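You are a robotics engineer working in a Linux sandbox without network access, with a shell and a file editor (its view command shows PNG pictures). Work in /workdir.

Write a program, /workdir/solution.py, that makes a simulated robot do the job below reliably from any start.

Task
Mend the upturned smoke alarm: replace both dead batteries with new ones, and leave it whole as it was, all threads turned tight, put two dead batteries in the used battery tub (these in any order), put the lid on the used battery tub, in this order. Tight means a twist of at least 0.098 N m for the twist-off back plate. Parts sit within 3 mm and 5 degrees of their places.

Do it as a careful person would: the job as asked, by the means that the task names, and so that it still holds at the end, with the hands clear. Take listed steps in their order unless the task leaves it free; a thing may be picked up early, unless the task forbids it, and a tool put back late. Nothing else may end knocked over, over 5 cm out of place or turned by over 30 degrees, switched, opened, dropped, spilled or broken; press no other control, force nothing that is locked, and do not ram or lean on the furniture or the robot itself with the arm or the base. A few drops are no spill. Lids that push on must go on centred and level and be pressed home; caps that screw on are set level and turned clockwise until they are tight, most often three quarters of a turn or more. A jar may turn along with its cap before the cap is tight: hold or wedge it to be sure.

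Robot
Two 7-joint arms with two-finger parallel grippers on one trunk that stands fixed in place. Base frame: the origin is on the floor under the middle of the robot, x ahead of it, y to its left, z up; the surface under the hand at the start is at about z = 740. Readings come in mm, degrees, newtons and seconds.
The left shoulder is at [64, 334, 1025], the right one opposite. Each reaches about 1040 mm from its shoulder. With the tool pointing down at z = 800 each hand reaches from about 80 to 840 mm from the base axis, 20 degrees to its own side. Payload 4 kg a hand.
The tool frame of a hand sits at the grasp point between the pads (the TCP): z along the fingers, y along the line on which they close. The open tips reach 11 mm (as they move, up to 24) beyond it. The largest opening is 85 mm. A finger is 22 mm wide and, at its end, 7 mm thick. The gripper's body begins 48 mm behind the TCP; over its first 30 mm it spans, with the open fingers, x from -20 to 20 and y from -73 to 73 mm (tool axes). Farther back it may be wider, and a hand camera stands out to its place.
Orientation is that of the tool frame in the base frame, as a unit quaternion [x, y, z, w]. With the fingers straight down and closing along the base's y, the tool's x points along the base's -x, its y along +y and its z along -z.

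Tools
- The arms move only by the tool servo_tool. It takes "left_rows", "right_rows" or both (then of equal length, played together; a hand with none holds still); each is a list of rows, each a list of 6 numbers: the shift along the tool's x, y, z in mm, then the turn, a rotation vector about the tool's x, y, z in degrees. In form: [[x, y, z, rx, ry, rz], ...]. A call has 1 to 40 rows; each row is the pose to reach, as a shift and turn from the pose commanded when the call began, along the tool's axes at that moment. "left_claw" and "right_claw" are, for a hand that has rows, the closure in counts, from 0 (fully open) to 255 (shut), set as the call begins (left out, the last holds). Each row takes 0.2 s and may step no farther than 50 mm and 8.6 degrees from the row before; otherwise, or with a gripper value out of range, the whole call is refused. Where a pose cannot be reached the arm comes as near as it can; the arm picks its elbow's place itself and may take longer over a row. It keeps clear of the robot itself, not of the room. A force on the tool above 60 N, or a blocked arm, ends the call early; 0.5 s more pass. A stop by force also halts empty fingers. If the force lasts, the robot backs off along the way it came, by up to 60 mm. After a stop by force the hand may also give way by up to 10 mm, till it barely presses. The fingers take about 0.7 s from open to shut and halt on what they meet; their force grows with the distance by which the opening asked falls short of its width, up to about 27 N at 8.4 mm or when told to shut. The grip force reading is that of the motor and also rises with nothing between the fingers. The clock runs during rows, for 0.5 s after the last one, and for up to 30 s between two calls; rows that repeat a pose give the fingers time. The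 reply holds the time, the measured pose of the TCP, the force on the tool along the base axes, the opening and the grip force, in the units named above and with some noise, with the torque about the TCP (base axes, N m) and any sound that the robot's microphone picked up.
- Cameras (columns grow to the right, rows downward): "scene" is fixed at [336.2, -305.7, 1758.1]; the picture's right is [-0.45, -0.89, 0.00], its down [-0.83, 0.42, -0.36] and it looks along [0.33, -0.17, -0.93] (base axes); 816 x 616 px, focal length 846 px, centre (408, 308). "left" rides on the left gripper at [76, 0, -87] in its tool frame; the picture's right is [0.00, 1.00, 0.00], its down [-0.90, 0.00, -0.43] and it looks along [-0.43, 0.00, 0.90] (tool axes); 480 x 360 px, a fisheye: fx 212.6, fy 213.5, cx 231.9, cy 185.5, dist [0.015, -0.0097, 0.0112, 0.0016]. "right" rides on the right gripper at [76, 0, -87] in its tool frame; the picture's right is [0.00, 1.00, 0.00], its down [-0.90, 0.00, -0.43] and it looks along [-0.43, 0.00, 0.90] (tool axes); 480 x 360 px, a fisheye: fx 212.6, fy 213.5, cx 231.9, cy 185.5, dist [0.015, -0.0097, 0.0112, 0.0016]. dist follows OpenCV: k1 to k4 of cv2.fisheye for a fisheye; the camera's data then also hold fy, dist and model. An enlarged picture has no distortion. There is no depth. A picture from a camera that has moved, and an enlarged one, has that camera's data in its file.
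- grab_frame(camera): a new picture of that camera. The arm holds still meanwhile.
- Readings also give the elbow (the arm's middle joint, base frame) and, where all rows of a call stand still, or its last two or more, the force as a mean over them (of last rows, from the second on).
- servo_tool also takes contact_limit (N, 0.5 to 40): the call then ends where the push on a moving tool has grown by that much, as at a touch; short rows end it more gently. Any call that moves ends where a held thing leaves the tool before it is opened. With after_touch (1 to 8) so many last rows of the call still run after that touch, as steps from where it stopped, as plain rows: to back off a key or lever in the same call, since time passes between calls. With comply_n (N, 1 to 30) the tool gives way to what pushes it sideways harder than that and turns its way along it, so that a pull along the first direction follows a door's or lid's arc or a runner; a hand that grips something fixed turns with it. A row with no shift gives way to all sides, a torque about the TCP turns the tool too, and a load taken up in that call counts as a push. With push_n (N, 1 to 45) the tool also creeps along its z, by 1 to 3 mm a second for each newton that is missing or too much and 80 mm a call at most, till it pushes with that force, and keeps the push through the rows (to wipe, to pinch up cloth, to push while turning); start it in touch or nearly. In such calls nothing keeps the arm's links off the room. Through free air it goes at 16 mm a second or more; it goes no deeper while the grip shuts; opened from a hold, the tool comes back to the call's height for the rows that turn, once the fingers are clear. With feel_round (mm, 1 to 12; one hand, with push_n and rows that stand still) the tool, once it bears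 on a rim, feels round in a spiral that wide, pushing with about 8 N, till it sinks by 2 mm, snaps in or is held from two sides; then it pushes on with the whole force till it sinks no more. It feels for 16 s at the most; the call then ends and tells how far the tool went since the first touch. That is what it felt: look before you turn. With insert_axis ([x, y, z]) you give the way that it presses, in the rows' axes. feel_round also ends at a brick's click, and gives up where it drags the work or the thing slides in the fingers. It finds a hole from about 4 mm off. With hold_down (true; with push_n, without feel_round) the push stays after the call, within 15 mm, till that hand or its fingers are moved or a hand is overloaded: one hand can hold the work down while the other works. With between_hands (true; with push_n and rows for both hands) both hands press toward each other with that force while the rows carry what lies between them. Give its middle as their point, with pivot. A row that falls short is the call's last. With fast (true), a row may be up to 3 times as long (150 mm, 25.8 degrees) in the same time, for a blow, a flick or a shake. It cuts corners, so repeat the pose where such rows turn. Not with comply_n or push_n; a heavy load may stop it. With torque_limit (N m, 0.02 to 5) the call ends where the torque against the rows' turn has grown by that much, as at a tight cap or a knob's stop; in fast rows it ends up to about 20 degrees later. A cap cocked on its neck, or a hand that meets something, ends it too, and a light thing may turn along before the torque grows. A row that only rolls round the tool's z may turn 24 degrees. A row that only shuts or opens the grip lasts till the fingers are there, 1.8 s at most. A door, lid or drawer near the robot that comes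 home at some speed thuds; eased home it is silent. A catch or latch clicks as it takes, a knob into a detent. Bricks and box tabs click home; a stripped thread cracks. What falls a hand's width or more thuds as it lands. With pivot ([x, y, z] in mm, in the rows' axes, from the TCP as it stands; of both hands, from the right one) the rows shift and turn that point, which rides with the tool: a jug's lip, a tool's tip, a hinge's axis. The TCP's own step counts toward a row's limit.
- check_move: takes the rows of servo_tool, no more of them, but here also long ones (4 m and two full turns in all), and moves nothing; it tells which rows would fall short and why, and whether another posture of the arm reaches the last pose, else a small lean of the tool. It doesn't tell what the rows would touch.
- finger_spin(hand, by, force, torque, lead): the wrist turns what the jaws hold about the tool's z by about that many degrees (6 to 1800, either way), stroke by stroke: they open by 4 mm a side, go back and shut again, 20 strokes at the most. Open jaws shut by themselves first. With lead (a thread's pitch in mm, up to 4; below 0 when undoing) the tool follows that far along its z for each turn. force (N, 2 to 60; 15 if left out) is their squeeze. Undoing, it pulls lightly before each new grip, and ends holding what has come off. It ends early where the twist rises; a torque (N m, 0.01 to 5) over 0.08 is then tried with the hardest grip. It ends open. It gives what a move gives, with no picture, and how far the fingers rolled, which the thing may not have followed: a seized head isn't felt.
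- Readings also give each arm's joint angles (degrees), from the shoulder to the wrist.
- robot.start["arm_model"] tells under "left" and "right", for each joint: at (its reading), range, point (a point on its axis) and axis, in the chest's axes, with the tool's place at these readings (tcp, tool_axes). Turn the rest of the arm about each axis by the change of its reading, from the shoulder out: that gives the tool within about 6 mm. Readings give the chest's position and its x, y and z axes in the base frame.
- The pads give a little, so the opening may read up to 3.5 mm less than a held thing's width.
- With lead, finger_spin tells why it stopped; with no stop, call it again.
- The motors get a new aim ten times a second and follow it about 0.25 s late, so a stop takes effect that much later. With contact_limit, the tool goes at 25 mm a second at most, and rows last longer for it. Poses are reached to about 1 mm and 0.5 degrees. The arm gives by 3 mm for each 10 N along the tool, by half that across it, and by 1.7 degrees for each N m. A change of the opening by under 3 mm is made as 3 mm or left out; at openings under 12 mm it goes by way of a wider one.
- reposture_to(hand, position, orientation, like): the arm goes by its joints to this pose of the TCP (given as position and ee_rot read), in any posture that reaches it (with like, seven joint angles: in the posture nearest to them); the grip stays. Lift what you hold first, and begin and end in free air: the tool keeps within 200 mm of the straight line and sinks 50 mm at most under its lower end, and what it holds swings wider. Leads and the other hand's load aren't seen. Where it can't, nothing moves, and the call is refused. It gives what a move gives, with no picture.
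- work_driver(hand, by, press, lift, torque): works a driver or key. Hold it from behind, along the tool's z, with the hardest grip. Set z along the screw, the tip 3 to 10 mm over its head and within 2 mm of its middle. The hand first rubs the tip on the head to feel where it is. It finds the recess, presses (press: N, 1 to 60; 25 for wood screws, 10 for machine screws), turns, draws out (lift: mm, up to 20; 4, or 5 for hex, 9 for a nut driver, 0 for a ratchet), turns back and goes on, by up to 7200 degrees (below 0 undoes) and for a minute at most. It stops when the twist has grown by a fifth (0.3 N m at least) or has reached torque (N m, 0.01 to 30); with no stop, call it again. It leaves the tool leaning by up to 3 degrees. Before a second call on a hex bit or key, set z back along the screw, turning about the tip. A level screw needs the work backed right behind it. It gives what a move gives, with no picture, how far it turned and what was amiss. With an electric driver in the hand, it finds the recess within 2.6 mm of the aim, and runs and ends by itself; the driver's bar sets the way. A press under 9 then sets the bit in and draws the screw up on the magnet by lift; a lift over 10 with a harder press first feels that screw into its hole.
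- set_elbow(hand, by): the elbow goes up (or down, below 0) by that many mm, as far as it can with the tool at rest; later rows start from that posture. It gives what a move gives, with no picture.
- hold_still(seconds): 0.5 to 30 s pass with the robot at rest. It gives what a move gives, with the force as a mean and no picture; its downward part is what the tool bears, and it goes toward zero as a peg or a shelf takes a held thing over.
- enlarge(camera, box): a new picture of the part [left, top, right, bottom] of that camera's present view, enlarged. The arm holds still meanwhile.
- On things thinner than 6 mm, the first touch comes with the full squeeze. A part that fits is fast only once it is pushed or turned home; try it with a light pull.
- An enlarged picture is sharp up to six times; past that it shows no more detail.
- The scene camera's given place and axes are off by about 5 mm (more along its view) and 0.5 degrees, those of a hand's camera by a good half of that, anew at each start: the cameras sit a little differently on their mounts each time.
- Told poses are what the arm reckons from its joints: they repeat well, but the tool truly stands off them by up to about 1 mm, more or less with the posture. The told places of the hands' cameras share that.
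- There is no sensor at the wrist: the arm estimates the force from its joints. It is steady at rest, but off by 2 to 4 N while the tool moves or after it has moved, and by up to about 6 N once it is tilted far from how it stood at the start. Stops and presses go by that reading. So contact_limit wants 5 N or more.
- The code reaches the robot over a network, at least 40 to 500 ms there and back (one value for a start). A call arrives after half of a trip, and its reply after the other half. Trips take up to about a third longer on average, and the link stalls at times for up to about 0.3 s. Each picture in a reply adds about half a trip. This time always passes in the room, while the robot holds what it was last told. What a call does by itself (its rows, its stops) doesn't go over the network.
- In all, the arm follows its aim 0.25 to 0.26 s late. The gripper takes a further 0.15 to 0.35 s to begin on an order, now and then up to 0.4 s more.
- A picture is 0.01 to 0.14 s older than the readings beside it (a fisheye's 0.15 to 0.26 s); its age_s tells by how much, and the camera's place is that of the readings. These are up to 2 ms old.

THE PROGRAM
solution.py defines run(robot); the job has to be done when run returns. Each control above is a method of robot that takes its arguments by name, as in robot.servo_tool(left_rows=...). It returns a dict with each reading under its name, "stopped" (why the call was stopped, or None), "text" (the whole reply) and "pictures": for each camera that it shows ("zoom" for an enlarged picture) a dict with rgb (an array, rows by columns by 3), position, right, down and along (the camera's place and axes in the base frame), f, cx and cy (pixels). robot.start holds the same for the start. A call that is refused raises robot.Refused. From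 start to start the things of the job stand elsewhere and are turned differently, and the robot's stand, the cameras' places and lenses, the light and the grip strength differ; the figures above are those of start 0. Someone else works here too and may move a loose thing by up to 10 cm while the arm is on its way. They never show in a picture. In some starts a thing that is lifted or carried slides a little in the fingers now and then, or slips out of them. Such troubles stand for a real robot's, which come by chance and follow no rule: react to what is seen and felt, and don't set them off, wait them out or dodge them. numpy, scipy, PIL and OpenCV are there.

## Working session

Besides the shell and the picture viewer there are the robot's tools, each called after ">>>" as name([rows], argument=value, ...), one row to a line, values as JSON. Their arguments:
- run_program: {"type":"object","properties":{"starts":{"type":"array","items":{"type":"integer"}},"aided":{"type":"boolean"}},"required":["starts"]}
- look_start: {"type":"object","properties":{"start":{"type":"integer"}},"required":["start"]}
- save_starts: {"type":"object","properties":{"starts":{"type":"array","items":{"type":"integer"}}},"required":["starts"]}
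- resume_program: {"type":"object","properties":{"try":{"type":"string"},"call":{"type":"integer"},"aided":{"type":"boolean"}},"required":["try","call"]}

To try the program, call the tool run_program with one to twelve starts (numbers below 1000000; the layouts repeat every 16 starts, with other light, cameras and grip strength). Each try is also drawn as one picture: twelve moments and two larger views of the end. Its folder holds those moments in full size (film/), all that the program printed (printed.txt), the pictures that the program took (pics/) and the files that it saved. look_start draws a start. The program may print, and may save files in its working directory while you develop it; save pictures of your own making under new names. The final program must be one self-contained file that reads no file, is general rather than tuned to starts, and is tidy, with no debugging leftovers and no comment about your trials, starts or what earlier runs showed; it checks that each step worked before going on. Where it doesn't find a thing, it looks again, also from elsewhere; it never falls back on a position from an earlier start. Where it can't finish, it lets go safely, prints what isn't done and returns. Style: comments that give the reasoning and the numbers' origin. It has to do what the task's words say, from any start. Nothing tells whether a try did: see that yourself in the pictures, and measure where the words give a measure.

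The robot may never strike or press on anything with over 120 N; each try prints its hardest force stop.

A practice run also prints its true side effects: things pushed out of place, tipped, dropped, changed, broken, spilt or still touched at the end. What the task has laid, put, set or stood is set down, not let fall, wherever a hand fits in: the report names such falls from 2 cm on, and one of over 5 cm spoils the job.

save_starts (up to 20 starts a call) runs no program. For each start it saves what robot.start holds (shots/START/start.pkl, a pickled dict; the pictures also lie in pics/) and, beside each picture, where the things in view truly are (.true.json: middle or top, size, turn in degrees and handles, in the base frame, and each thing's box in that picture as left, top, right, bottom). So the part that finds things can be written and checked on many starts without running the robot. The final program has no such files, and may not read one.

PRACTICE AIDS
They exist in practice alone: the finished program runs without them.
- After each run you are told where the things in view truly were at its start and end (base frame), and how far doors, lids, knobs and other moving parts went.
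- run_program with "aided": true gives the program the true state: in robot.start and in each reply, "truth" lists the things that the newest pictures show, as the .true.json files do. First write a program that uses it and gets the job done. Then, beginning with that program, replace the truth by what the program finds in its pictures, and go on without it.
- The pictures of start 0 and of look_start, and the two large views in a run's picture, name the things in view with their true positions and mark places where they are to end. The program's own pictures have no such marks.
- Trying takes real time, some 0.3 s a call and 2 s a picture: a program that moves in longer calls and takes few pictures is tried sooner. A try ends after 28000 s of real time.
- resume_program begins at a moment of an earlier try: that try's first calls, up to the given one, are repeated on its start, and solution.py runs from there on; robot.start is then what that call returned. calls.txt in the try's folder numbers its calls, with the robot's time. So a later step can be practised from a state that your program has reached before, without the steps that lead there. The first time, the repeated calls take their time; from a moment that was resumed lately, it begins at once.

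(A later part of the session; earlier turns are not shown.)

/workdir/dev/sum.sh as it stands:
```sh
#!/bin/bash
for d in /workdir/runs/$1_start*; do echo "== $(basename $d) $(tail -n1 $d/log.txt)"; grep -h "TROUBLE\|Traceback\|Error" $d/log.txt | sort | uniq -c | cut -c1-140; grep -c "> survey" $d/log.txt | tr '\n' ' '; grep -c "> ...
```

>>> run_program(starts=[98,99,100,101,102,103,104,105,106,107,108,109], aided=true)

```text
start 98: the program ran to its end; ended at 458 s after 268 calls; force stops 0; side effects: none; picture: runs/039_start98/film.png
truly, at the start (base frame, mm): fresh battery middle [640.0, -591.0, 751.0], turned -106.0 degrees; fresh battery middle [686.0, -605.0, 751.0], turned 74.0 degrees; twist-off back plate middle [750.0, -470.0, 795.0], turned -90.0 degrees; dead battery middle [764.0, -471.0, 783.0], turned -90.0 degrees; used battery tub top [622.0, -467.0, 744.0], turned 0.0 degrees; used battery tub middle [622.0, -467.0, 758.0], turned 0.0 degrees; white terminal plug middle [646.0, -39.0, 756.0], turned -90.0 degrees; blue terminal plug middle [646.0, 13.0, 756.0], turned -90.0 degrees; orange terminal plug middle [646.0, -91.0, 756.0], turned -90.0 degrees; yellow terminal plug middle [646.0, -143.0, 756.0], turned -90.0 degrees; grey relay middle [704.0, -39.0, 758.0], turned -90.0 degrees; grey relay middle [704.0, 13.0, 758.0], turned -90.0 degrees; red fuse carrier middle [704.0, -91.0, 756.0], turned -90.0 degrees; red fuse carrier middle [704.0, -143.0, 756.0], turned -90.0 degrees
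truly, at the end (base frame, mm): fresh battery middle [735.0, -470.0, 783.0], turned -91.0 degrees; fresh battery middle [764.0, -471.0, 783.0], turned -92.0 degrees; twist-off back plate middle [750.0, -470.0, 795.0], turned -93.0 degrees; used battery tub top [623.0, -465.0, 744.0], turned 0.0 degrees; used battery tub middle [623.0, -465.0, 758.0], turned 0.0 degrees; green tub lid middle [623.0, -465.0, 773.0], turned 0.0 degrees; upturned smoke alarm middle [750.0, -470.0, 771.0], turned -92.0 degrees; small clear tray middle [662.0, -598.0, 746.0], turned -107.0 degrees; battery leaflet middle [971.0, -466.0, 873.0], turned -90.0 degrees; yellow terminal plug middle [646.0, -143.0, 756.0], turned -90.0 degrees; red fuse carrier middle [704.0, -143.0, 756.0], turned -90.0 degrees; wing nut middle [762.0, -143.0, 755.0], turned -90.0 degrees; blue terminal plug middle [646.0, 13.0, 756.0], turned -90.0 degrees; orange terminal plug middle [646.0, -91.0, 756.0], turned -90.0 degrees; white terminal plug middle [646.0, -39.0, 756.0], turned -90.0 degrees; red fuse carrier middle [704.0, -91.0, 756.0], turned -90.0 degrees
The job is done.

start 99: the program ran to its end; ended at 457 s after 262 calls; force stops 0; side effects: none; picture: runs/039_start99/film.png
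truly, at the start (base frame, mm): fresh battery middle [628.0, -616.0, 751.0], turned -76.0 degrees; fresh battery middle [674.0, -604.0, 751.0], turned 104.0 degrees; twist-off back plate middle [650.0, -420.0, 795.0], turned -90.0 degrees; dead battery middle [664.0, -421.0, 783.0], turned -90.0 degrees; used battery tub top [517.0, -431.0, 744.0], turned -148.0 degrees; used battery tub middle [517.0, -431.0, 758.0], turned -148.0 degrees; orange terminal plug middle [546.0, -41.0, 756.0], turned -90.0 degrees; white terminal plug middle [546.0, 11.0, 756.0], turned -90.0 degrees; yellow terminal plug middle [546.0, -93.0, 756.0], turned -90.0 degrees; blue terminal plug middle [546.0, 63.0, 756.0], turned -90.0 degrees; grey relay middle [604.0, 11.0, 758.0], turned -90.0 degrees; red fuse carrier middle [604.0, -41.0, 756.0], turned -90.0 degrees; grey relay middle [604.0, 63.0, 758.0], turned -90.0 degrees; red fuse carrier middle [604.0, -93.0, 756.0], turned -90.0 degrees; dark parts holder middle [645.0, -15.0, 748.0], turned -90.0 degrees; brass thumb nut middle [662.0, -41.0, 753.0], turned -90.0 degrees
truly, at the end (base frame, mm): fresh battery middle [636.0, -420.0, 783.0], turned -91.0 degrees; fresh battery middle [665.0, -421.0, 783.0], turned -90.0 degrees; twist-off back plate middle [650.0, -420.0, 795.0], turned -92.0 degrees; used battery tub top [518.0, -431.0, 744.0], turned -148.0 degrees; used battery tub middle [518.0, -431.0, 758.0], turned -148.0 degrees; green tub lid middle [518.0, -431.0, 773.0], turned 32.0 degrees; upturned smoke alarm middle [650.0, -420.0, 771.0], turned -91.0 degrees; small clear tray middle [653.0, -609.0, 746.0], turned -77.0 degrees; blue terminal plug middle [546.0, 63.0, 756.0], turned -90.0 degrees; white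 terminal plug middle [546.0, 11.0, 756.0], turned -90.0 degrees; orange terminal plug middle [546.0, -41.0, 756.0], turned -90.0 degrees; grey relay middle [604.0, 63.0, 758.0], turned -90.0 degrees; battery leaflet middle [881.0, -382.0, 873.0], turned -93.0 degrees; grey relay middle [604.0, 11.0, 758.0], turned -90.0 degrees; yellow terminal plug middle [546.0, -93.0, 756.0], turned -90.0 degrees; red fuse carrier middle [604.0, -93.0, 756.0], turned -90.0 degrees
The job is done.

start 100: the program ran to its end; ended at 484 s after 253 calls; force stops 0; side effects: none; picture: runs/039_start100/film.png
truly, at the start (base frame, mm): fresh battery middle [674.0, -583.0, 751.0], turned -88.0 degrees; fresh battery middle [722.0, -582.0, 751.0], turned 92.0 degrees; twist-off back plate middle [650.0, -420.0, 795.0], turned -90.0 degrees; dead battery middle [635.0, -421.0, 783.0], turned -90.0 degrees; dead battery middle [664.0, -421.0, 783.0], turned -90.0 degrees; used battery tub top [554.0, -219.0, 744.0], turned 0.0 degrees; used battery tub middle [554.0, -219.0, 758.0], turned 0.0 degrees; orange terminal plug middle [546.0, -41.0, 756.0], turned -90.0 degrees; white terminal plug middle [546.0, 11.0, 756.0], turned -90.0 degrees; yellow terminal plug middle [546.0, -93.0, 756.0], turned -90.0 degrees; red fuse carrier middle [604.0, -41.0, 756.0], turned -90.0 degrees; grey relay middle [604.0, 11.0, 758.0], turned -90.0 degrees; red fuse carrier middle [604.0, -93.0, 756.0], turned -90.0 degrees; blue terminal plug middle [546.0, 63.0, 756.0], turned -90.0 degrees; grey relay middle [604.0, 63.0, 758.0], turned -90.0 degrees; brass thumb nut middle [662.0, -41.0, 753.0], turned -90.0 degrees
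truly, at the end (base frame, mm): fresh battery middle [635.0, -420.0, 783.0], turned -92.0 degrees; fresh battery middle [664.0, -421.0, 783.0], turned -92.0 degrees; twist-off back plate middle [650.0, -420.0, 795.0], turned -92.0 degrees; used battery tub top [554.0, -219.0, 744.0], turned 1.0 degrees; used battery tub middle [554.0, -219.0, 758.0], turned 1.0 degrees; green tub lid middle [554.0, -219.0, 773.0], turned 1.0 degrees; yellow terminal plug middle [546.0, -93.0, 756.0], turned -90.0 degrees; red fuse carrier middle [604.0, -93.0, 756.0], turned -90.0 degrees; wing nut middle [662.0, -93.0, 755.0], turned -90.0 degrees; orange terminal plug middle [546.0, -41.0, 756.0], turned -90.0 degrees; red fuse carrier middle [604.0, -41.0, 756.0], turned -90.0 degrees; upturned smoke alarm middle [650.0, -420.0, 771.0], turned -92.0 degrees; brass thumb nut middle [662.0, -41.0, 753.0], turned -90.0 degrees; white terminal plug middle [546.0, 11.0, 756.0], turned -90.0 degrees; display unit middle [733.0, -67.0, 757.0], turned -90.0 degrees; dark parts holder middle [645.0, -15.0, 748.0], turned -90.0 degrees
The job is done.

start 101: the program ran to its end; ended at 470 s after 266 calls; force stops 0; side effects: none; picture: runs/039_start101/film.png
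truly, at the start (base frame, mm): fresh battery middle [634.0, -647.0, 751.0], turned -52.0 degrees; fresh battery middle [672.0, -617.0, 751.0], turned 128.0 degrees; twist-off back plate middle [650.0, -420.0, 795.0], turned -90.0 degrees; used battery tub top [408.0, -268.0, 744.0], turned -151.0 degrees; used battery tub middle [408.0, -268.0, 758.0], turned -151.0 degrees; white terminal plug middle [546.0, 11.0, 756.0], turned -90.0 degrees; orange terminal plug middle [546.0, -41.0, 756.0], turned -90.0 degrees; grey relay middle [604.0, 11.0, 758.0], turned -90.0 degrees; red fuse carrier middle [604.0, -41.0, 756.0], turned -90.0 degrees; blue terminal plug middle [546.0, 63.0, 756.0], turned -90.0 degrees; yellow terminal plug middle [546.0, -93.0, 756.0], turned -90.0 degrees; grey relay middle [604.0, 63.0, 758.0], turned -90.0 degrees; red fuse carrier middle [604.0, -93.0, 756.0], turned -90.0 degrees; brass thumb nut middle [662.0, 11.0, 753.0], turned -90.0 degrees; brass thumb nut middle [662.0, -41.0, 753.0], turned -90.0 degrees; dark parts holder middle [645.0, -15.0, 748.0], turned -90.0 degrees
truly, at the end (base frame, mm): fresh battery middle [636.0, -420.0, 783.0], turned -91.0 degrees; fresh battery middle [665.0, -421.0, 783.0], turned -91.0 degrees; twist-off back plate middle [650.0, -420.0, 795.0], turned -93.0 degrees; used battery tub top [408.0, -266.0, 744.0], turned -151.0 degrees; used battery tub middle [408.0, -266.0, 758.0], turned -151.0 degrees; green tub lid middle [408.0, -266.0, 773.0], turned 29.0 degrees; yellow terminal plug middle [546.0, -93.0, 756.0], turned -90.0 degrees; red fuse carrier middle [604.0, -93.0, 756.0], turned -90.0 degrees; orange terminal plug middle [546.0, -41.0, 756.0], turned -90.0 degrees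; upturned smoke alarm middle [650.0, -420.0, 771.0], turned -92.0 degrees; blue terminal plug middle [546.0, 63.0, 756.0], turned -90.0 degrees; white terminal plug middle [546.0, 11.0, 756.0], turned -90.0 degrees; red fuse carrier middle [604.0, -41.0, 756.0], turned -90.0 degrees; wing nut middle [662.0, -93.0, 755.0], turned -90.0 degrees; grey relay middle [604.0, 63.0, 758.0], turned -90.0 degrees; grey relay middle [604.0, 11.0, 758.0], turned -90.0 degrees
The job is done.

start 102: the program ran to its end; ended at 463 s after 256 calls; force stops 0; side effects: none; picture: runs/039_start102/film.png
truly, at the start (base frame, mm): fresh battery middle [736.0, -563.0, 751.0], turned -85.0 degrees; fresh battery middle [784.0, -559.0, 751.0], turned 95.0 degrees; twist-off back plate middle [700.0, -420.0, 795.0], turned -90.0 degrees; dead battery middle [714.0, -421.0, 783.0], turned -90.0 degrees; used battery tub top [618.0, -231.0, 744.0], turned 24.0 degrees; used battery tub middle [618.0, -231.0, 758.0], turned 24.0 degrees; orange terminal plug middle [596.0, -41.0, 756.0], turned -90.0 degrees; white terminal plug middle [596.0, 11.0, 756.0], turned -90.0 degrees; yellow terminal plug middle [596.0, -93.0, 756.0], turned -90.0 degrees; blue terminal plug middle [596.0, 63.0, 756.0], turned -90.0 degrees; red fuse carrier middle [654.0, -41.0, 756.0], turned -90.0 degrees; grey relay middle [654.0, 11.0, 758.0], turned -90.0 degrees; red fuse carrier middle [654.0, -93.0, 756.0], turned -90.0 degrees; grey relay middle [654.0, 63.0, 758.0], turned -90.0 degrees; brass thumb nut middle [712.0, -41.0, 753.0], turned -90.0 degrees; brass thumb nut middle [712.0, 11.0, 753.0], turned -90.0 degrees
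truly, at the end (base frame, mm): fresh battery middle [685.0, -420.0, 783.0], turned -92.0 degrees; fresh battery middle [714.0, -421.0, 783.0], turned -92.0 degrees; twist-off back plate middle [700.0, -420.0, 795.0], turned -92.0 degrees; dead battery middle [616.0, -220.0, 751.0], turned 24.0 degrees; used battery tub top [620.0, -232.0, 744.0], turned 25.0 degrees; used battery tub middle [620.0, -232.0, 758.0], turned 25.0 degrees; green tub lid middle [620.0, -232.0, 773.0], turned 25.0 degrees; yellow terminal plug middle [596.0, -93.0, 756.0], turned -90.0 degrees; red fuse carrier middle [654.0, -93.0, 756.0], turned -90.0 degrees; wing nut middle [712.0, -93.0, 755.0], turned -90.0 degrees; upturned smoke alarm middle [700.0, -420.0, 771.0], turned -92.0 degrees; orange terminal plug middle [596.0, -41.0, 756.0], turned -90.0 degrees; red fuse carrier middle [654.0, -41.0, 756.0], turned -90.0 degrees; brass thumb nut middle [712.0, -41.0, 753.0], turned -90.0 degrees; display unit middle [783.0, -67.0, 757.0], turned -90.0 degrees; dark parts holder middle [695.0, -15.0, 748.0], turned -90.0 degrees
The job is done.

start 103: the program ran to its end; ended at 544 s after 289 calls; force stops 0; side effects: none; picture: runs/039_start103/film.png
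truly, at the start (base frame, mm): fresh battery middle [659.0, -625.0, 751.0], turned -92.0 degrees; fresh battery middle [707.0, -626.0, 751.0], turned 88.0 degrees; twist-off back plate middle [650.0, -420.0, 795.0], turned -90.0 degrees; dead battery middle [665.0, -421.0, 783.0], turned -90.0 degrees; used battery tub top [548.0, -574.0, 744.0], turned 89.0 degrees; used battery tub middle [548.0, -574.0, 758.0], turned 89.0 degrees; yellow terminal plug middle [546.0, -93.0, 756.0], turned -90.0 degrees; orange terminal plug middle [546.0, -41.0, 756.0], turned -90.0 degrees; white terminal plug middle [546.0, 11.0, 756.0], turned -90.0 degrees; red fuse carrier middle [604.0, -93.0, 756.0], turned -90.0 degrees; red fuse carrier middle [604.0, -41.0, 756.0], turned -90.0 degrees; blue terminal plug middle [546.0, 63.0, 756.0], turned -90.0 degrees; grey relay middle [604.0, 11.0, 758.0], turned -90.0 degrees; grey relay middle [604.0, 63.0, 758.0], turned -90.0 degrees; wing nut middle [662.0, -93.0, 755.0], turned -90.0 degrees; brass thumb nut middle [662.0, -41.0, 753.0], turned -90.0 degrees
truly, at the end (base frame, mm): fresh battery middle [636.0, -420.0, 783.0], turned -91.0 degrees; fresh battery middle [665.0, -421.0, 783.0], turned -91.0 degrees; twist-off back plate middle [650.0, -420.0, 795.0], turned -93.0 degrees; used battery tub top [547.0, -574.0, 744.0], turned 89.0 degrees; used battery tub middle [547.0, -574.0, 758.0], turned 89.0 degrees; green tub lid middle [547.0, -574.0, 773.0], turned -91.0 degrees; small clear tray middle [683.0, -626.0, 746.0], turned -92.0 degrees; upturned smoke alarm middle [650.0, -420.0, 771.0], turned -91.0 degrees; blue terminal plug middle [546.0, 63.0, 756.0], turned -90.0 degrees; white terminal plug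 middle [546.0, 11.0, 756.0], turned -90.0 degrees; orange terminal plug middle [546.0, -41.0, 756.0], turned -90.0 degrees; grey relay middle [604.0, 63.0, 758.0], turned -90.0 degrees; battery leaflet middle [882.0, -454.0, 873.0], turned -93.0 degrees; grey relay middle [604.0, 11.0, 758.0], turned -90.0 degrees; yellow terminal plug middle [546.0, -93.0, 756.0], turned -90.0 degrees; red fuse carrier middle [604.0, -41.0, 756.0], turned -90.0 degrees
While trying to put the second dead battery in the tub: the fingers don't get down beside the dead battery
While trying to put the lid on the tub: the pictures of the lid don't agree
The job is done.

start 104: the program ran to its end; ended at 438 s after 253 calls; force stops 0; side effects: none; picture: runs/039_start104/film.png
truly, at the start (base frame, mm): fresh battery middle [528.0, -602.0, 751.0], turned -100.0 degrees; fresh battery middle [575.0, -610.0, 751.0], turned 80.0 degrees; twist-off back plate middle [650.0, -420.0, 795.0], turned -90.0 degrees; dead battery middle [665.0, -421.0, 783.0], turned -90.0 degrees; used battery tub top [538.0, -234.0, 744.0], turned 165.0 degrees; used battery tub middle [538.0, -234.0, 758.0], turned 165.0 degrees; orange terminal plug middle [546.0, -41.0, 756.0], turned -90.0 degrees; yellow terminal plug middle [546.0, -93.0, 756.0], turned -90.0 degrees; white terminal plug middle [546.0, 11.0, 756.0], turned -90.0 degrees; blue terminal plug middle [546.0, 63.0, 756.0], turned -90.0 degrees; red fuse carrier middle [604.0, -41.0, 756.0], turned -90.0 degrees; red fuse carrier middle [604.0, -93.0, 756.0], turned -90.0 degrees; grey relay middle [604.0, 11.0, 758.0], turned -90.0 degrees; grey relay middle [604.0, 63.0, 758.0], turned -90.0 degrees; dark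 parts holder middle [645.0, -15.0, 748.0], turned -90.0 degrees; brass thumb nut middle [662.0, -41.0, 753.0], turned -90.0 degrees
truly, at the end (base frame, mm): fresh battery middle [665.0, -421.0, 783.0], turned -92.0 degrees; fresh battery middle [636.0, -420.0, 783.0], turned -92.0 degrees; twist-off back plate middle [650.0, -420.0, 795.0], turned -93.0 degrees; used battery tub top [539.0, -234.0, 744.0], turned 165.0 degrees; used battery tub middle [539.0, -234.0, 758.0], turned 165.0 degrees; green tub lid middle [539.0, -234.0, 773.0], turned -15.0 degrees; yellow terminal plug middle [546.0, -93.0, 756.0], turned -90.0 degrees; red fuse carrier middle [604.0, -93.0, 756.0], turned -90.0 degrees; wing nut middle [662.0, -93.0, 755.0], turned -90.0 degrees; orange terminal plug middle [546.0, -41.0, 756.0], turned -90.0 degrees; upturned smoke alarm middle [650.0, -420.0, 771.0], turned -92.0 degrees; red fuse carrier middle [604.0, -41.0, 756.0], turned -90.0 degrees; brass thumb nut middle [662.0, -41.0, 753.0], turned -90.0 degrees; white terminal plug middle [546.0, 11.0, 756.0], turned -90.0 degrees; grey relay middle [604.0, 11.0, 758.0], turned -90.0 degrees; dark parts holder middle [645.0, -15.0, 748.0], turned -90.0 degrees
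The job is done.

start 105: the program ran to its end; ended at 432 s after 254 calls; force stops 0; side effects: none; picture: runs/039_start105/film.png
truly, at the start (base frame, mm): fresh battery middle [601.0, -551.0, 751.0], turned -121.0 degrees; fresh battery middle [642.0, -576.0, 751.0], turned 59.0 degrees; twist-off back plate middle [650.0, -420.0, 795.0], turned -90.0 degrees; dead battery middle [665.0, -421.0, 783.0], turned -90.0 degrees; used battery tub top [587.0, -230.0, 744.0], turned -167.0 degrees; used battery tub middle [587.0, -230.0, 758.0], turned -167.0 degrees; orange terminal plug middle [546.0, -41.0, 756.0], turned -90.0 degrees; yellow terminal plug middle [546.0, -93.0, 756.0], turned -90.0 degrees; white terminal plug middle [546.0, 11.0, 756.0], turned -90.0 degrees; red fuse carrier middle [604.0, -41.0, 756.0], turned -90.0 degrees; red fuse carrier middle [604.0, -93.0, 756.0], turned -90.0 degrees; blue terminal plug middle [546.0, 63.0, 756.0], turned -90.0 degrees; grey relay middle [604.0, 11.0, 758.0], turned -90.0 degrees; upturned smoke alarm middle [650.0, -420.0, 771.0], turned -90.0 degrees; grey relay middle [604.0, 63.0, 758.0], turned -90.0 degrees; small clear tray middle [622.0, -564.0, 746.0], turned -121.0 degrees
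truly, at the end (base frame, mm): fresh battery middle [636.0, -420.0, 783.0], turned -91.0 degrees; fresh battery middle [665.0, -421.0, 783.0], turned -92.0 degrees; twist-off back plate middle [650.0, -420.0, 795.0], turned -92.0 degrees; used battery tub top [588.0, -230.0, 744.0], turned -168.0 degrees; used battery tub middle [588.0, -230.0, 758.0], turned -168.0 degrees; green tub lid middle [588.0, -230.0, 773.0], turned 12.0 degrees; red fuse carrier middle [604.0, -93.0, 756.0], turned -90.0 degrees; yellow terminal plug middle [546.0, -93.0, 756.0], turned -90.0 degrees; wing nut middle [662.0, -93.0, 755.0], turned -90.0 degrees; upturned smoke alarm middle [650.0, -420.0, 771.0], turned -91.0 degrees; red fuse carrier middle [604.0, -41.0, 756.0], turned -90.0 degrees; orange terminal plug middle [546.0, -41.0, 756.0], turned -90.0 degrees; brass thumb nut middle [662.0, -41.0, 753.0], turned -90.0 degrees; display unit middle [733.0, -67.0, 757.0], turned -90.0 degrees; dark parts holder middle [645.0, -15.0, 748.0], turned -90.0 degrees; grey relay middle [604.0, 11.0, 758.0], turned -90.0 degrees
The job is done.

start 106: the program ran to its end; ended at 448 s after 253 calls; force stops 0; side effects: none; picture: runs/039_start106/film.png
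truly, at the start (base frame, mm): fresh battery middle [630.0, -619.0, 751.0], turned -70.0 degrees; fresh battery middle [674.0, -602.0, 751.0], turned 110.0 degrees; twist-off back plate middle [650.0, -470.0, 795.0], turned -90.0 degrees; dead battery middle [665.0, -471.0, 783.0], turned -90.0 degrees; used battery tub top [521.0, -656.0, 744.0], turned -81.0 degrees; used battery tub middle [521.0, -656.0, 758.0], turned -81.0 degrees; orange terminal plug middle [546.0, -91.0, 756.0], turned -90.0 degrees; white terminal plug middle [546.0, -39.0, 756.0], turned -90.0 degrees; yellow terminal plug middle [546.0, -143.0, 756.0], turned -90.0 degrees; red fuse carrier middle [604.0, -91.0, 756.0], turned -90.0 degrees; grey relay middle [604.0, -39.0, 758.0], turned -90.0 degrees; red fuse carrier middle [604.0, -143.0, 756.0], turned -90.0 degrees; blue terminal plug middle [546.0, 13.0, 756.0], turned -90.0 degrees; grey relay middle [604.0, 13.0, 758.0], turned -90.0 degrees; brass thumb nut middle [662.0, -91.0, 753.0], turned -90.0 degrees; brass thumb nut middle [662.0, -39.0, 753.0], turned -90.0 degrees
truly, at the end (base frame, mm): fresh battery middle [636.0, -470.0, 783.0], turned -92.0 degrees; fresh battery middle [665.0, -471.0, 783.0], turned -91.0 degrees; twist-off back plate middle [650.0, -470.0, 795.0], turned -93.0 degrees; used battery tub top [521.0, -656.0, 744.0], turned -81.0 degrees; used battery tub middle [521.0, -656.0, 758.0], turned -81.0 degrees; green tub lid middle [521.0, -656.0, 773.0], turned -81.0 degrees; small clear tray middle [652.0, -610.0, 746.0], turned -70.0 degrees; upturned smoke alarm middle [650.0, -470.0, 771.0], turned -92.0 degrees; blue terminal plug middle [546.0, 13.0, 756.0], turned -90.0 degrees; white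 terminal plug middle [546.0, -39.0, 756.0], turned -90.0 degrees; grey relay middle [604.0, 13.0, 758.0], turned -90.0 degrees; orange terminal plug middle [546.0, -91.0, 756.0], turned -90.0 degrees; grey relay middle [604.0, -39.0, 758.0], turned -90.0 degrees; battery leaflet middle [884.0, -497.0, 873.0], turned -84.0 degrees; yellow terminal plug middle [546.0, -143.0, 756.0], turned -90.0 degrees; red fuse carrier middle [604.0, -91.0, 756.0], turned -90.0 degrees
The job is done.

start 107: the program ran to its end; ended at 489 s after 260 calls; force stops 0; side effects: none; picture: runs/039_start107/film.png
truly, at the start (base frame, mm): fresh battery middle [637.0, -640.0, 751.0], turned -61.0 degrees; fresh battery middle [678.0, -616.0, 751.0], turned 119.0 degrees; twist-off back plate middle [650.0, -420.0, 795.0], turned -90.0 degrees; used battery tub top [389.0, -260.0, 744.0], turned -139.0 degrees; used battery tub middle [389.0, -260.0, 758.0], turned -139.0 degrees; orange terminal plug middle [546.0, -41.0, 756.0], turned -90.0 degrees; yellow terminal plug middle [546.0, -93.0, 756.0], turned -90.0 degrees; white terminal plug middle [546.0, 11.0, 756.0], turned -90.0 degrees; blue terminal plug middle [546.0, 63.0, 756.0], turned -90.0 degrees; red fuse carrier middle [604.0, -41.0, 756.0], turned -90.0 degrees; red fuse carrier middle [604.0, -93.0, 756.0], turned -90.0 degrees; grey relay middle [604.0, 11.0, 758.0], turned -90.0 degrees; grey relay middle [604.0, 63.0, 758.0], turned -90.0 degrees; dark parts holder middle [645.0, -15.0, 748.0], turned -90.0 degrees; brass thumb nut middle [662.0, -41.0, 753.0], turned -90.0 degrees; small clear tray middle [658.0, -628.0, 746.0], turned -61.0 degrees
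truly, at the end (base frame, mm): fresh battery middle [635.0, -420.0, 783.0], turned -91.0 degrees; fresh battery middle [664.0, -421.0, 783.0], turned -92.0 degrees; twist-off back plate middle [650.0, -420.0, 795.0], turned -92.0 degrees; used battery tub top [391.0, -260.0, 744.0], turned -139.0 degrees; used battery tub middle [391.0, -260.0, 758.0], turned -139.0 degrees; green tub lid middle [391.0, -260.0, 773.0], turned 41.0 degrees; yellow terminal plug middle [546.0, -93.0, 756.0], turned -90.0 degrees; orange terminal plug middle [546.0, -41.0, 756.0], turned -90.0 degrees; red fuse carrier middle [604.0, -93.0, 756.0], turned -90.0 degrees; blue terminal plug middle [546.0, 63.0, 756.0], turned -90.0 degrees; white terminal plug middle [546.0, 11.0, 756.0], turned -90.0 degrees; upturned smoke alarm middle [650.0, -420.0, 771.0], turned -92.0 degrees; red fuse carrier middle [604.0, -41.0, 756.0], turned -90.0 degrees; grey relay middle [604.0, 63.0, 758.0], turned -90.0 degrees; wing nut middle [662.0, -93.0, 755.0], turned -90.0 degrees; grey relay middle [604.0, 11.0, 758.0], turned -90.0 degrees
The job is done.

start 108: the program ran to its end; ended at 469 s after 253 calls; force stops 0; side effects: none; picture: runs/039_start108/film.png
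truly, at the start (base frame, mm): fresh battery middle [513.0, -544.0, 751.0], turned -95.0 degrees; fresh battery middle [561.0, -548.0, 751.0], turned 85.0 degrees; twist-off back plate middle [650.0, -420.0, 795.0], turned -90.0 degrees; dead battery middle [635.0, -421.0, 783.0], turned -90.0 degrees; dead battery middle [664.0, -421.0, 783.0], turned -90.0 degrees; used battery tub top [407.0, -392.0, 744.0], turned -16.0 degrees; used battery tub middle [407.0, -392.0, 758.0], turned -16.0 degrees; small clear tray middle [537.0, -546.0, 746.0], turned -95.0 degrees; yellow terminal plug middle [546.0, -93.0, 756.0], turned -90.0 degrees; orange terminal plug middle [546.0, -41.0, 756.0], turned -90.0 degrees; white terminal plug middle [546.0, 11.0, 756.0], turned -90.0 degrees; red fuse carrier middle [604.0, -93.0, 756.0], turned -90.0 degrees; red fuse carrier middle [604.0, -41.0, 756.0], turned -90.0 degrees; blue terminal plug middle [546.0, 63.0, 756.0], turned -90.0 degrees; grey relay middle [604.0, 11.0, 758.0], turned -90.0 degrees; grey relay middle [604.0, 63.0, 758.0], turned -90.0 degrees
truly, at the end (base frame, mm): fresh battery middle [664.0, -421.0, 783.0], turned -92.0 degrees; fresh battery middle [635.0, -420.0, 783.0], turned -91.0 degrees; twist-off back plate middle [650.0, -420.0, 795.0], turned -93.0 degrees; used battery tub top [408.0, -393.0, 744.0], turned -16.0 degrees; used battery tub middle [408.0, -393.0, 758.0], turned -16.0 degrees; green tub lid middle [408.0, -393.0, 773.0], turned -16.0 degrees; small clear tray middle [536.0, -546.0, 746.0], turned -95.0 degrees; upturned smoke alarm middle [650.0, -420.0, 771.0], turned -92.0 degrees; blue terminal plug middle [546.0, 63.0, 756.0], turned -90.0 degrees; white terminal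 plug middle [546.0, 11.0, 756.0], turned -90.0 degrees; orange terminal plug middle [546.0, -41.0, 756.0], turned -90.0 degrees; grey relay middle [604.0, 63.0, 758.0], turned -90.0 degrees; yellow terminal plug middle [546.0, -93.0, 756.0], turned -90.0 degrees; grey relay middle [604.0, 11.0, 758.0], turned -90.0 degrees; red fuse carrier middle [604.0, -41.0, 756.0], turned -90.0 degrees; red fuse carrier middle [604.0, -93.0, 756.0], turned -90.0 degrees
The job is done.

start 109: the program ran to its end; ended at 452 s after 257 calls; force stops 0; side effects: none; picture: runs/039_start109/film.png
truly, at the start (base frame, mm): fresh battery middle [655.0, -555.0, 751.0], turned -90.0 degrees; fresh battery middle [703.0, -554.0, 751.0], turned 90.0 degrees; twist-off back plate middle [650.0, -420.0, 795.0], turned -90.0 degrees; dead battery middle [665.0, -421.0, 783.0], turned -90.0 degrees; used battery tub top [573.0, -236.0, 744.0], turned 62.0 degrees; used battery tub middle [573.0, -236.0, 758.0], turned 62.0 degrees; orange terminal plug middle [546.0, -41.0, 756.0], turned -90.0 degrees; white terminal plug middle [546.0, 11.0, 756.0], turned -90.0 degrees; yellow terminal plug middle [546.0, -93.0, 756.0], turned -90.0 degrees; blue terminal plug middle [546.0, 63.0, 756.0], turned -90.0 degrees; red fuse carrier middle [604.0, -41.0, 756.0], turned -90.0 degrees; grey relay middle [604.0, 11.0, 758.0], turned -90.0 degrees; red fuse carrier middle [604.0, -93.0, 756.0], turned -90.0 degrees; grey relay middle [604.0, 63.0, 758.0], turned -90.0 degrees; dark parts holder middle [645.0, -15.0, 748.0], turned -90.0 degrees; brass thumb nut middle [662.0, -41.0, 753.0], turned -90.0 degrees
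truly, at the end (base frame, mm): fresh battery middle [636.0, -420.0, 783.0], turned -91.0 degrees; fresh battery middle [665.0, -421.0, 783.0], turned -92.0 degrees; twist-off back plate middle [650.0, -420.0, 795.0], turned -91.0 degrees; dead battery middle [561.0, -230.0, 751.0], turned 60.0 degrees; used battery tub top [574.0, -237.0, 744.0], turned 62.0 degrees; used battery tub middle [574.0, -237.0, 758.0], turned 62.0 degrees; green tub lid middle [574.0, -237.0, 773.0], turned -118.0 degrees; yellow terminal plug middle [546.0, -93.0, 756.0], turned -90.0 degrees; red fuse carrier middle [604.0, -93.0, 756.0], turned -90.0 degrees; wing nut middle [662.0, -93.0, 755.0], turned -90.0 degrees; upturned smoke alarm middle [650.0, -420.0, 771.0], turned -92.0 degrees; orange terminal plug middle [546.0, -41.0, 756.0], turned -90.0 degrees; red fuse carrier middle [604.0, -41.0, 756.0], turned -90.0 degrees; brass thumb nut middle [662.0, -41.0, 753.0], turned -90.0 degrees; display unit middle [733.0, -67.0, 757.0], turned -90.0 degrees; dark parts holder middle [645.0, -15.0, 748.0], turned -90.0 degrees
The job is done.
```

```bash
cd /workdir; dev/sum.sh 039; grep -n -B22 -A3 "TROUBLE" runs/039_start103/log.txt | cut -c1-200 | head -120
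```

```text
== 039_start100 END calls 253 views 53 real 387
1 22 0.21 -0.04 13.63 0.45 0.41 0.41 1.38    table 739.76 
== 039_start101 END calls 266 views 53 real 373
1 22 -1.19 0.03 13.36 -0.68 -0.33 -0.05 1.35    table 739.76 
== 039_start102 END calls 256 views 53 real 368
1 22 -0.16 0.21 13.43 0.29 -0.16 0.39 1.47    table 739.96 
== 039_start103 END calls 289 views 60 real 413
      1 <  bin_dead_cell TROUBLE the fingers don't get down beside the dead battery
      1 <  close_tub TROUBLE the pictures of the lid don't agree
      1 <  fetch TROUBLE the pictures of the lid don't agree
      1 <  grip TROUBLE the fingers don't get down beside the dead battery
      1 <  locate TROUBLE the pictures of the lid don't agree
      1 <  take_cell TROUBLE the fingers don't get down beside the dead battery
1 26 1.35 -0.11 14.03 1.06 -0.20 5.18 2.22    table 739.86 
== 039_start104 END calls 253 views 53 real 358
1 22 0.41 0.05 13.75 -0.17 -0.10 -0.13 0.98    table 739.96 
== 039_start105 END calls 254 views 53 real 351
1 22 -0.75 -0.01 13.83 -0.69 0.72 -0.33 0.11    table 739.76 
== 039_start106 END calls 253 views 53 real 376
1 22 0.31 -0.23 13.93 0.51 -0.06 0.50 1.11    table 739.86 
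== 039_start107 END calls 260 views 53 real 389
1 22 0.95 -0.22 13.90 -0.82 -0.32 0.62 6.98 1.48    table 739.76 
== 039_start108 END calls 253 views 53 real 374
1 22 3.82 0.06 13.85 0.13 0.75 0.17 1.38    table 738.86 
== 039_start109 END calls 257 views 53 real 374
1 22 0.20 -0.20 13.60 0.30 0.32 0.27 1.18    table 739.46 
== 039_start98 END calls 268 views 53 real 375
1 22 0.10 0.27 13.34 -0.26 -0.71 -0.07 0.85    table 739.46 
== 039_start99 END calls 262 views 53 real 367
1 22 0.22 0.28 14.10 -0.45 -0.09 -0.03 2.01    table 739.46 
169-      #91 view 25
170-<  inspect ( [ 651.2 -421.   790.5] y91.4 l[0. 0.])
171-    fit open alarm 1 [ 650.4 -421.6  790.5] y90.3 l[0. 0.] q0.96  TRUE d=[-0.6 -1.6 19.5] dy=179.3 tilt 0
172-> take_cell dead battery [ 665.  -421.5  783. ] y-89.7 l[0. 0.]
173-      #92 t174 r [ 649.8 -421.7  849.9] y90.2 F [ 3.3  0.3 -1.9] Tz 0.17 op 17.7 {'right_claw': 201}  
174-> hold_alarm
175-      #93 t178 l [ 580.5 -331.   832.9] y127.6 F [ 2.5  0.9 -1.1] Tz -0.05 op 0.0   
176-      #94 t181 l [ 602.8 -358.7  811.7] y127.6 F [ 1.3 -0.2 -0.6] Tz 0.23 op 0.0   
177-> feel [ 612.2 -372.3  802.1] y127.8 l[-47.4 -36.8] 14
178-      #95 t183 l [ 607.7 -365.8  806.3] y127.7 F [-0.3  1.2  0.1] Tz 0.14 op 0.0 {'contact_limit': 6} (left hand): the force on the tool changed by as much 
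179-<  feel 8.95
180-      #96 t184 l [ 608.1 -366.2  806. ] y128.0 F [-10.3  14.9   7.6] Tz 0.15 op 0.0 {'push_n': 20, 'hold_down': True}  
181-      #97 view 26
182-    fit open alarm 1 [ 651.6 -421.6  790.5] y-89.9 l[0. 0.] q0.71  TRUE d=[ 0.6 -1.6 19.5] dy=-0.9 tilt 0
183-> grip dead battery [ 666.2 -421.6  783. ] y-89.9 l[0. 0.] None 17.50 [ 0. -3.  0.]
184-      #98 t186 r [ 663.8 -421.   850.7] y90.2 F [ 3.8  0.  -1.2] Tz 0.05 op 17.7 {'right_claw': 201}  
185-      #99 t189 r [ 663.7 -421.6  820.5] y90.2 F [3.4 1.4 0.8] Tz 0.25 op 17.7 {'contact_limit': 10}  
186-> feel [ 665.2 -421.6  802.4] y90.1 l[ 0. -3.] 2.00
187-      #100 t191 r [ 665.5 -421.4  807.1] y90.3 F [3.7 1.5 1.5] Tz -0.02 op 17.7 {'contact_limit': 6} (right hand): the force on the tool changed by as muc 
188-      #101 t192 r [ 665.3 -421.7  810.6] y90.2 F [4.2 1.3 0.6] Tz -0.06 op 17.7   
189-      #102 t194 r [ 665.5 -421.9  807.4] y90.3 F [3.9 0.4 1.6] Tz 0.02 op 17.7 {'contact_limit': 6} (right hand): the force on the tool changed by as muc 
190-<  feel 4.96
191:<  grip TROUBLE the fingers don't get down beside the dead battery
192:<  take_cell TROUBLE the fingers don't get down beside the dead battery
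193:<  bin_dead_cell TROUBLE the fingers don't get down beside the dead battery
194-> withdraw
195-      #103 t196 r [ 666.  -421.7  850.1] y90.2 F [ 4.3 -1.4  0. ] Tz -0.04 op 17.7   
196-      #104 t198 l [ 585.8 -336.6  827.2] y128.1 F [ 3.2 -0.2  0. ] Tz -0.06 op 0.0   
--
483-> locate back plate 63.00
484-> inspect back plate [ 650.6 -421.1  797.3] y-94.1 l[-0.   0.4] 
485-      #251 t466 r [ 657.1 -331.4  849.7] y86.1 F [ 2.1  0.5 -1.1] Tz 0.16 op 44.9 {'right_claw': 120}  
486-      #252 view 50
487-<  inspect ( [ 649.3 -421.1  795.9] y83.7 l[0. 0.])
488-    fit back plate 1 [ 649.7 -420.6  795.9] y86.0 l[0. 0.] q0.88  TRUE d=[-0.3 -0.6  0.9] dy=179.0 tilt 0
489-      #253 t469 r [ 649.6 -420.4  850.2] y86.1 F [ 3.9  0.6 -0.5] Tz 0.13 op 62.7 {'right_claw': 66}  
490-      #254 view 51
491-    fit back plate 2 [ 650.1 -420.8  796.1] y-94.3 l[0.4 0.1] q0.66  TRUE d=[ 0.1 -0.8  1.1] dy=-1.3 tilt 0
492-<  locate [ 650.1 -420.8  796.1] y-94.3 l[0.4 0.1]
493-<  alarm_is_closed True
494-> close_tub
495-> fetch lid
496-> locate lid 72.00
497-> inspect lid [ 707.5 -289.   751. ] y97.9 l[0. 0.] 
498-      #255 t479 r [ 695.7 -199.6  849.5] y97.5 F [ 1.4  0.7 -0.7] Tz 0.05 op 44.9 {'right_claw': 120}  
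499-      #256 view 52
500-<  inspect ( [ 707.5 -287.7  750.9] y96.6 l[0. 0.])
501-    fit lid 1 [ 708.  -288.1  750.9] y97.5 l[0. 0.] q0.73  TRUE d=[ 0.  -2.1  5.9] dy=179.5 tilt 0
502-      #257 t482 r [ 707.8 -288.4  849.7] y97.5 F [4.  0.5 0. ] Tz 0.01 op 72.1 {'right_claw': 40}  
503-      #258 view 53
504-    fit lid 2 [ 708.5 -287.7  752.1] y97.4 l[0.  0.1] q0.41  TRUE d=[ 0.5 -1.7  7.1] dy=179.4 tilt 0
505:<  locate TROUBLE the pictures of the lid don't agree
506:<  fetch TROUBLE the pictures of the lid don't agree
507:<  close_tub TROUBLE the pictures of the lid don't agree
508-> withdraw
509-> tub_is_closed
510-<  tub_is_closed False
```

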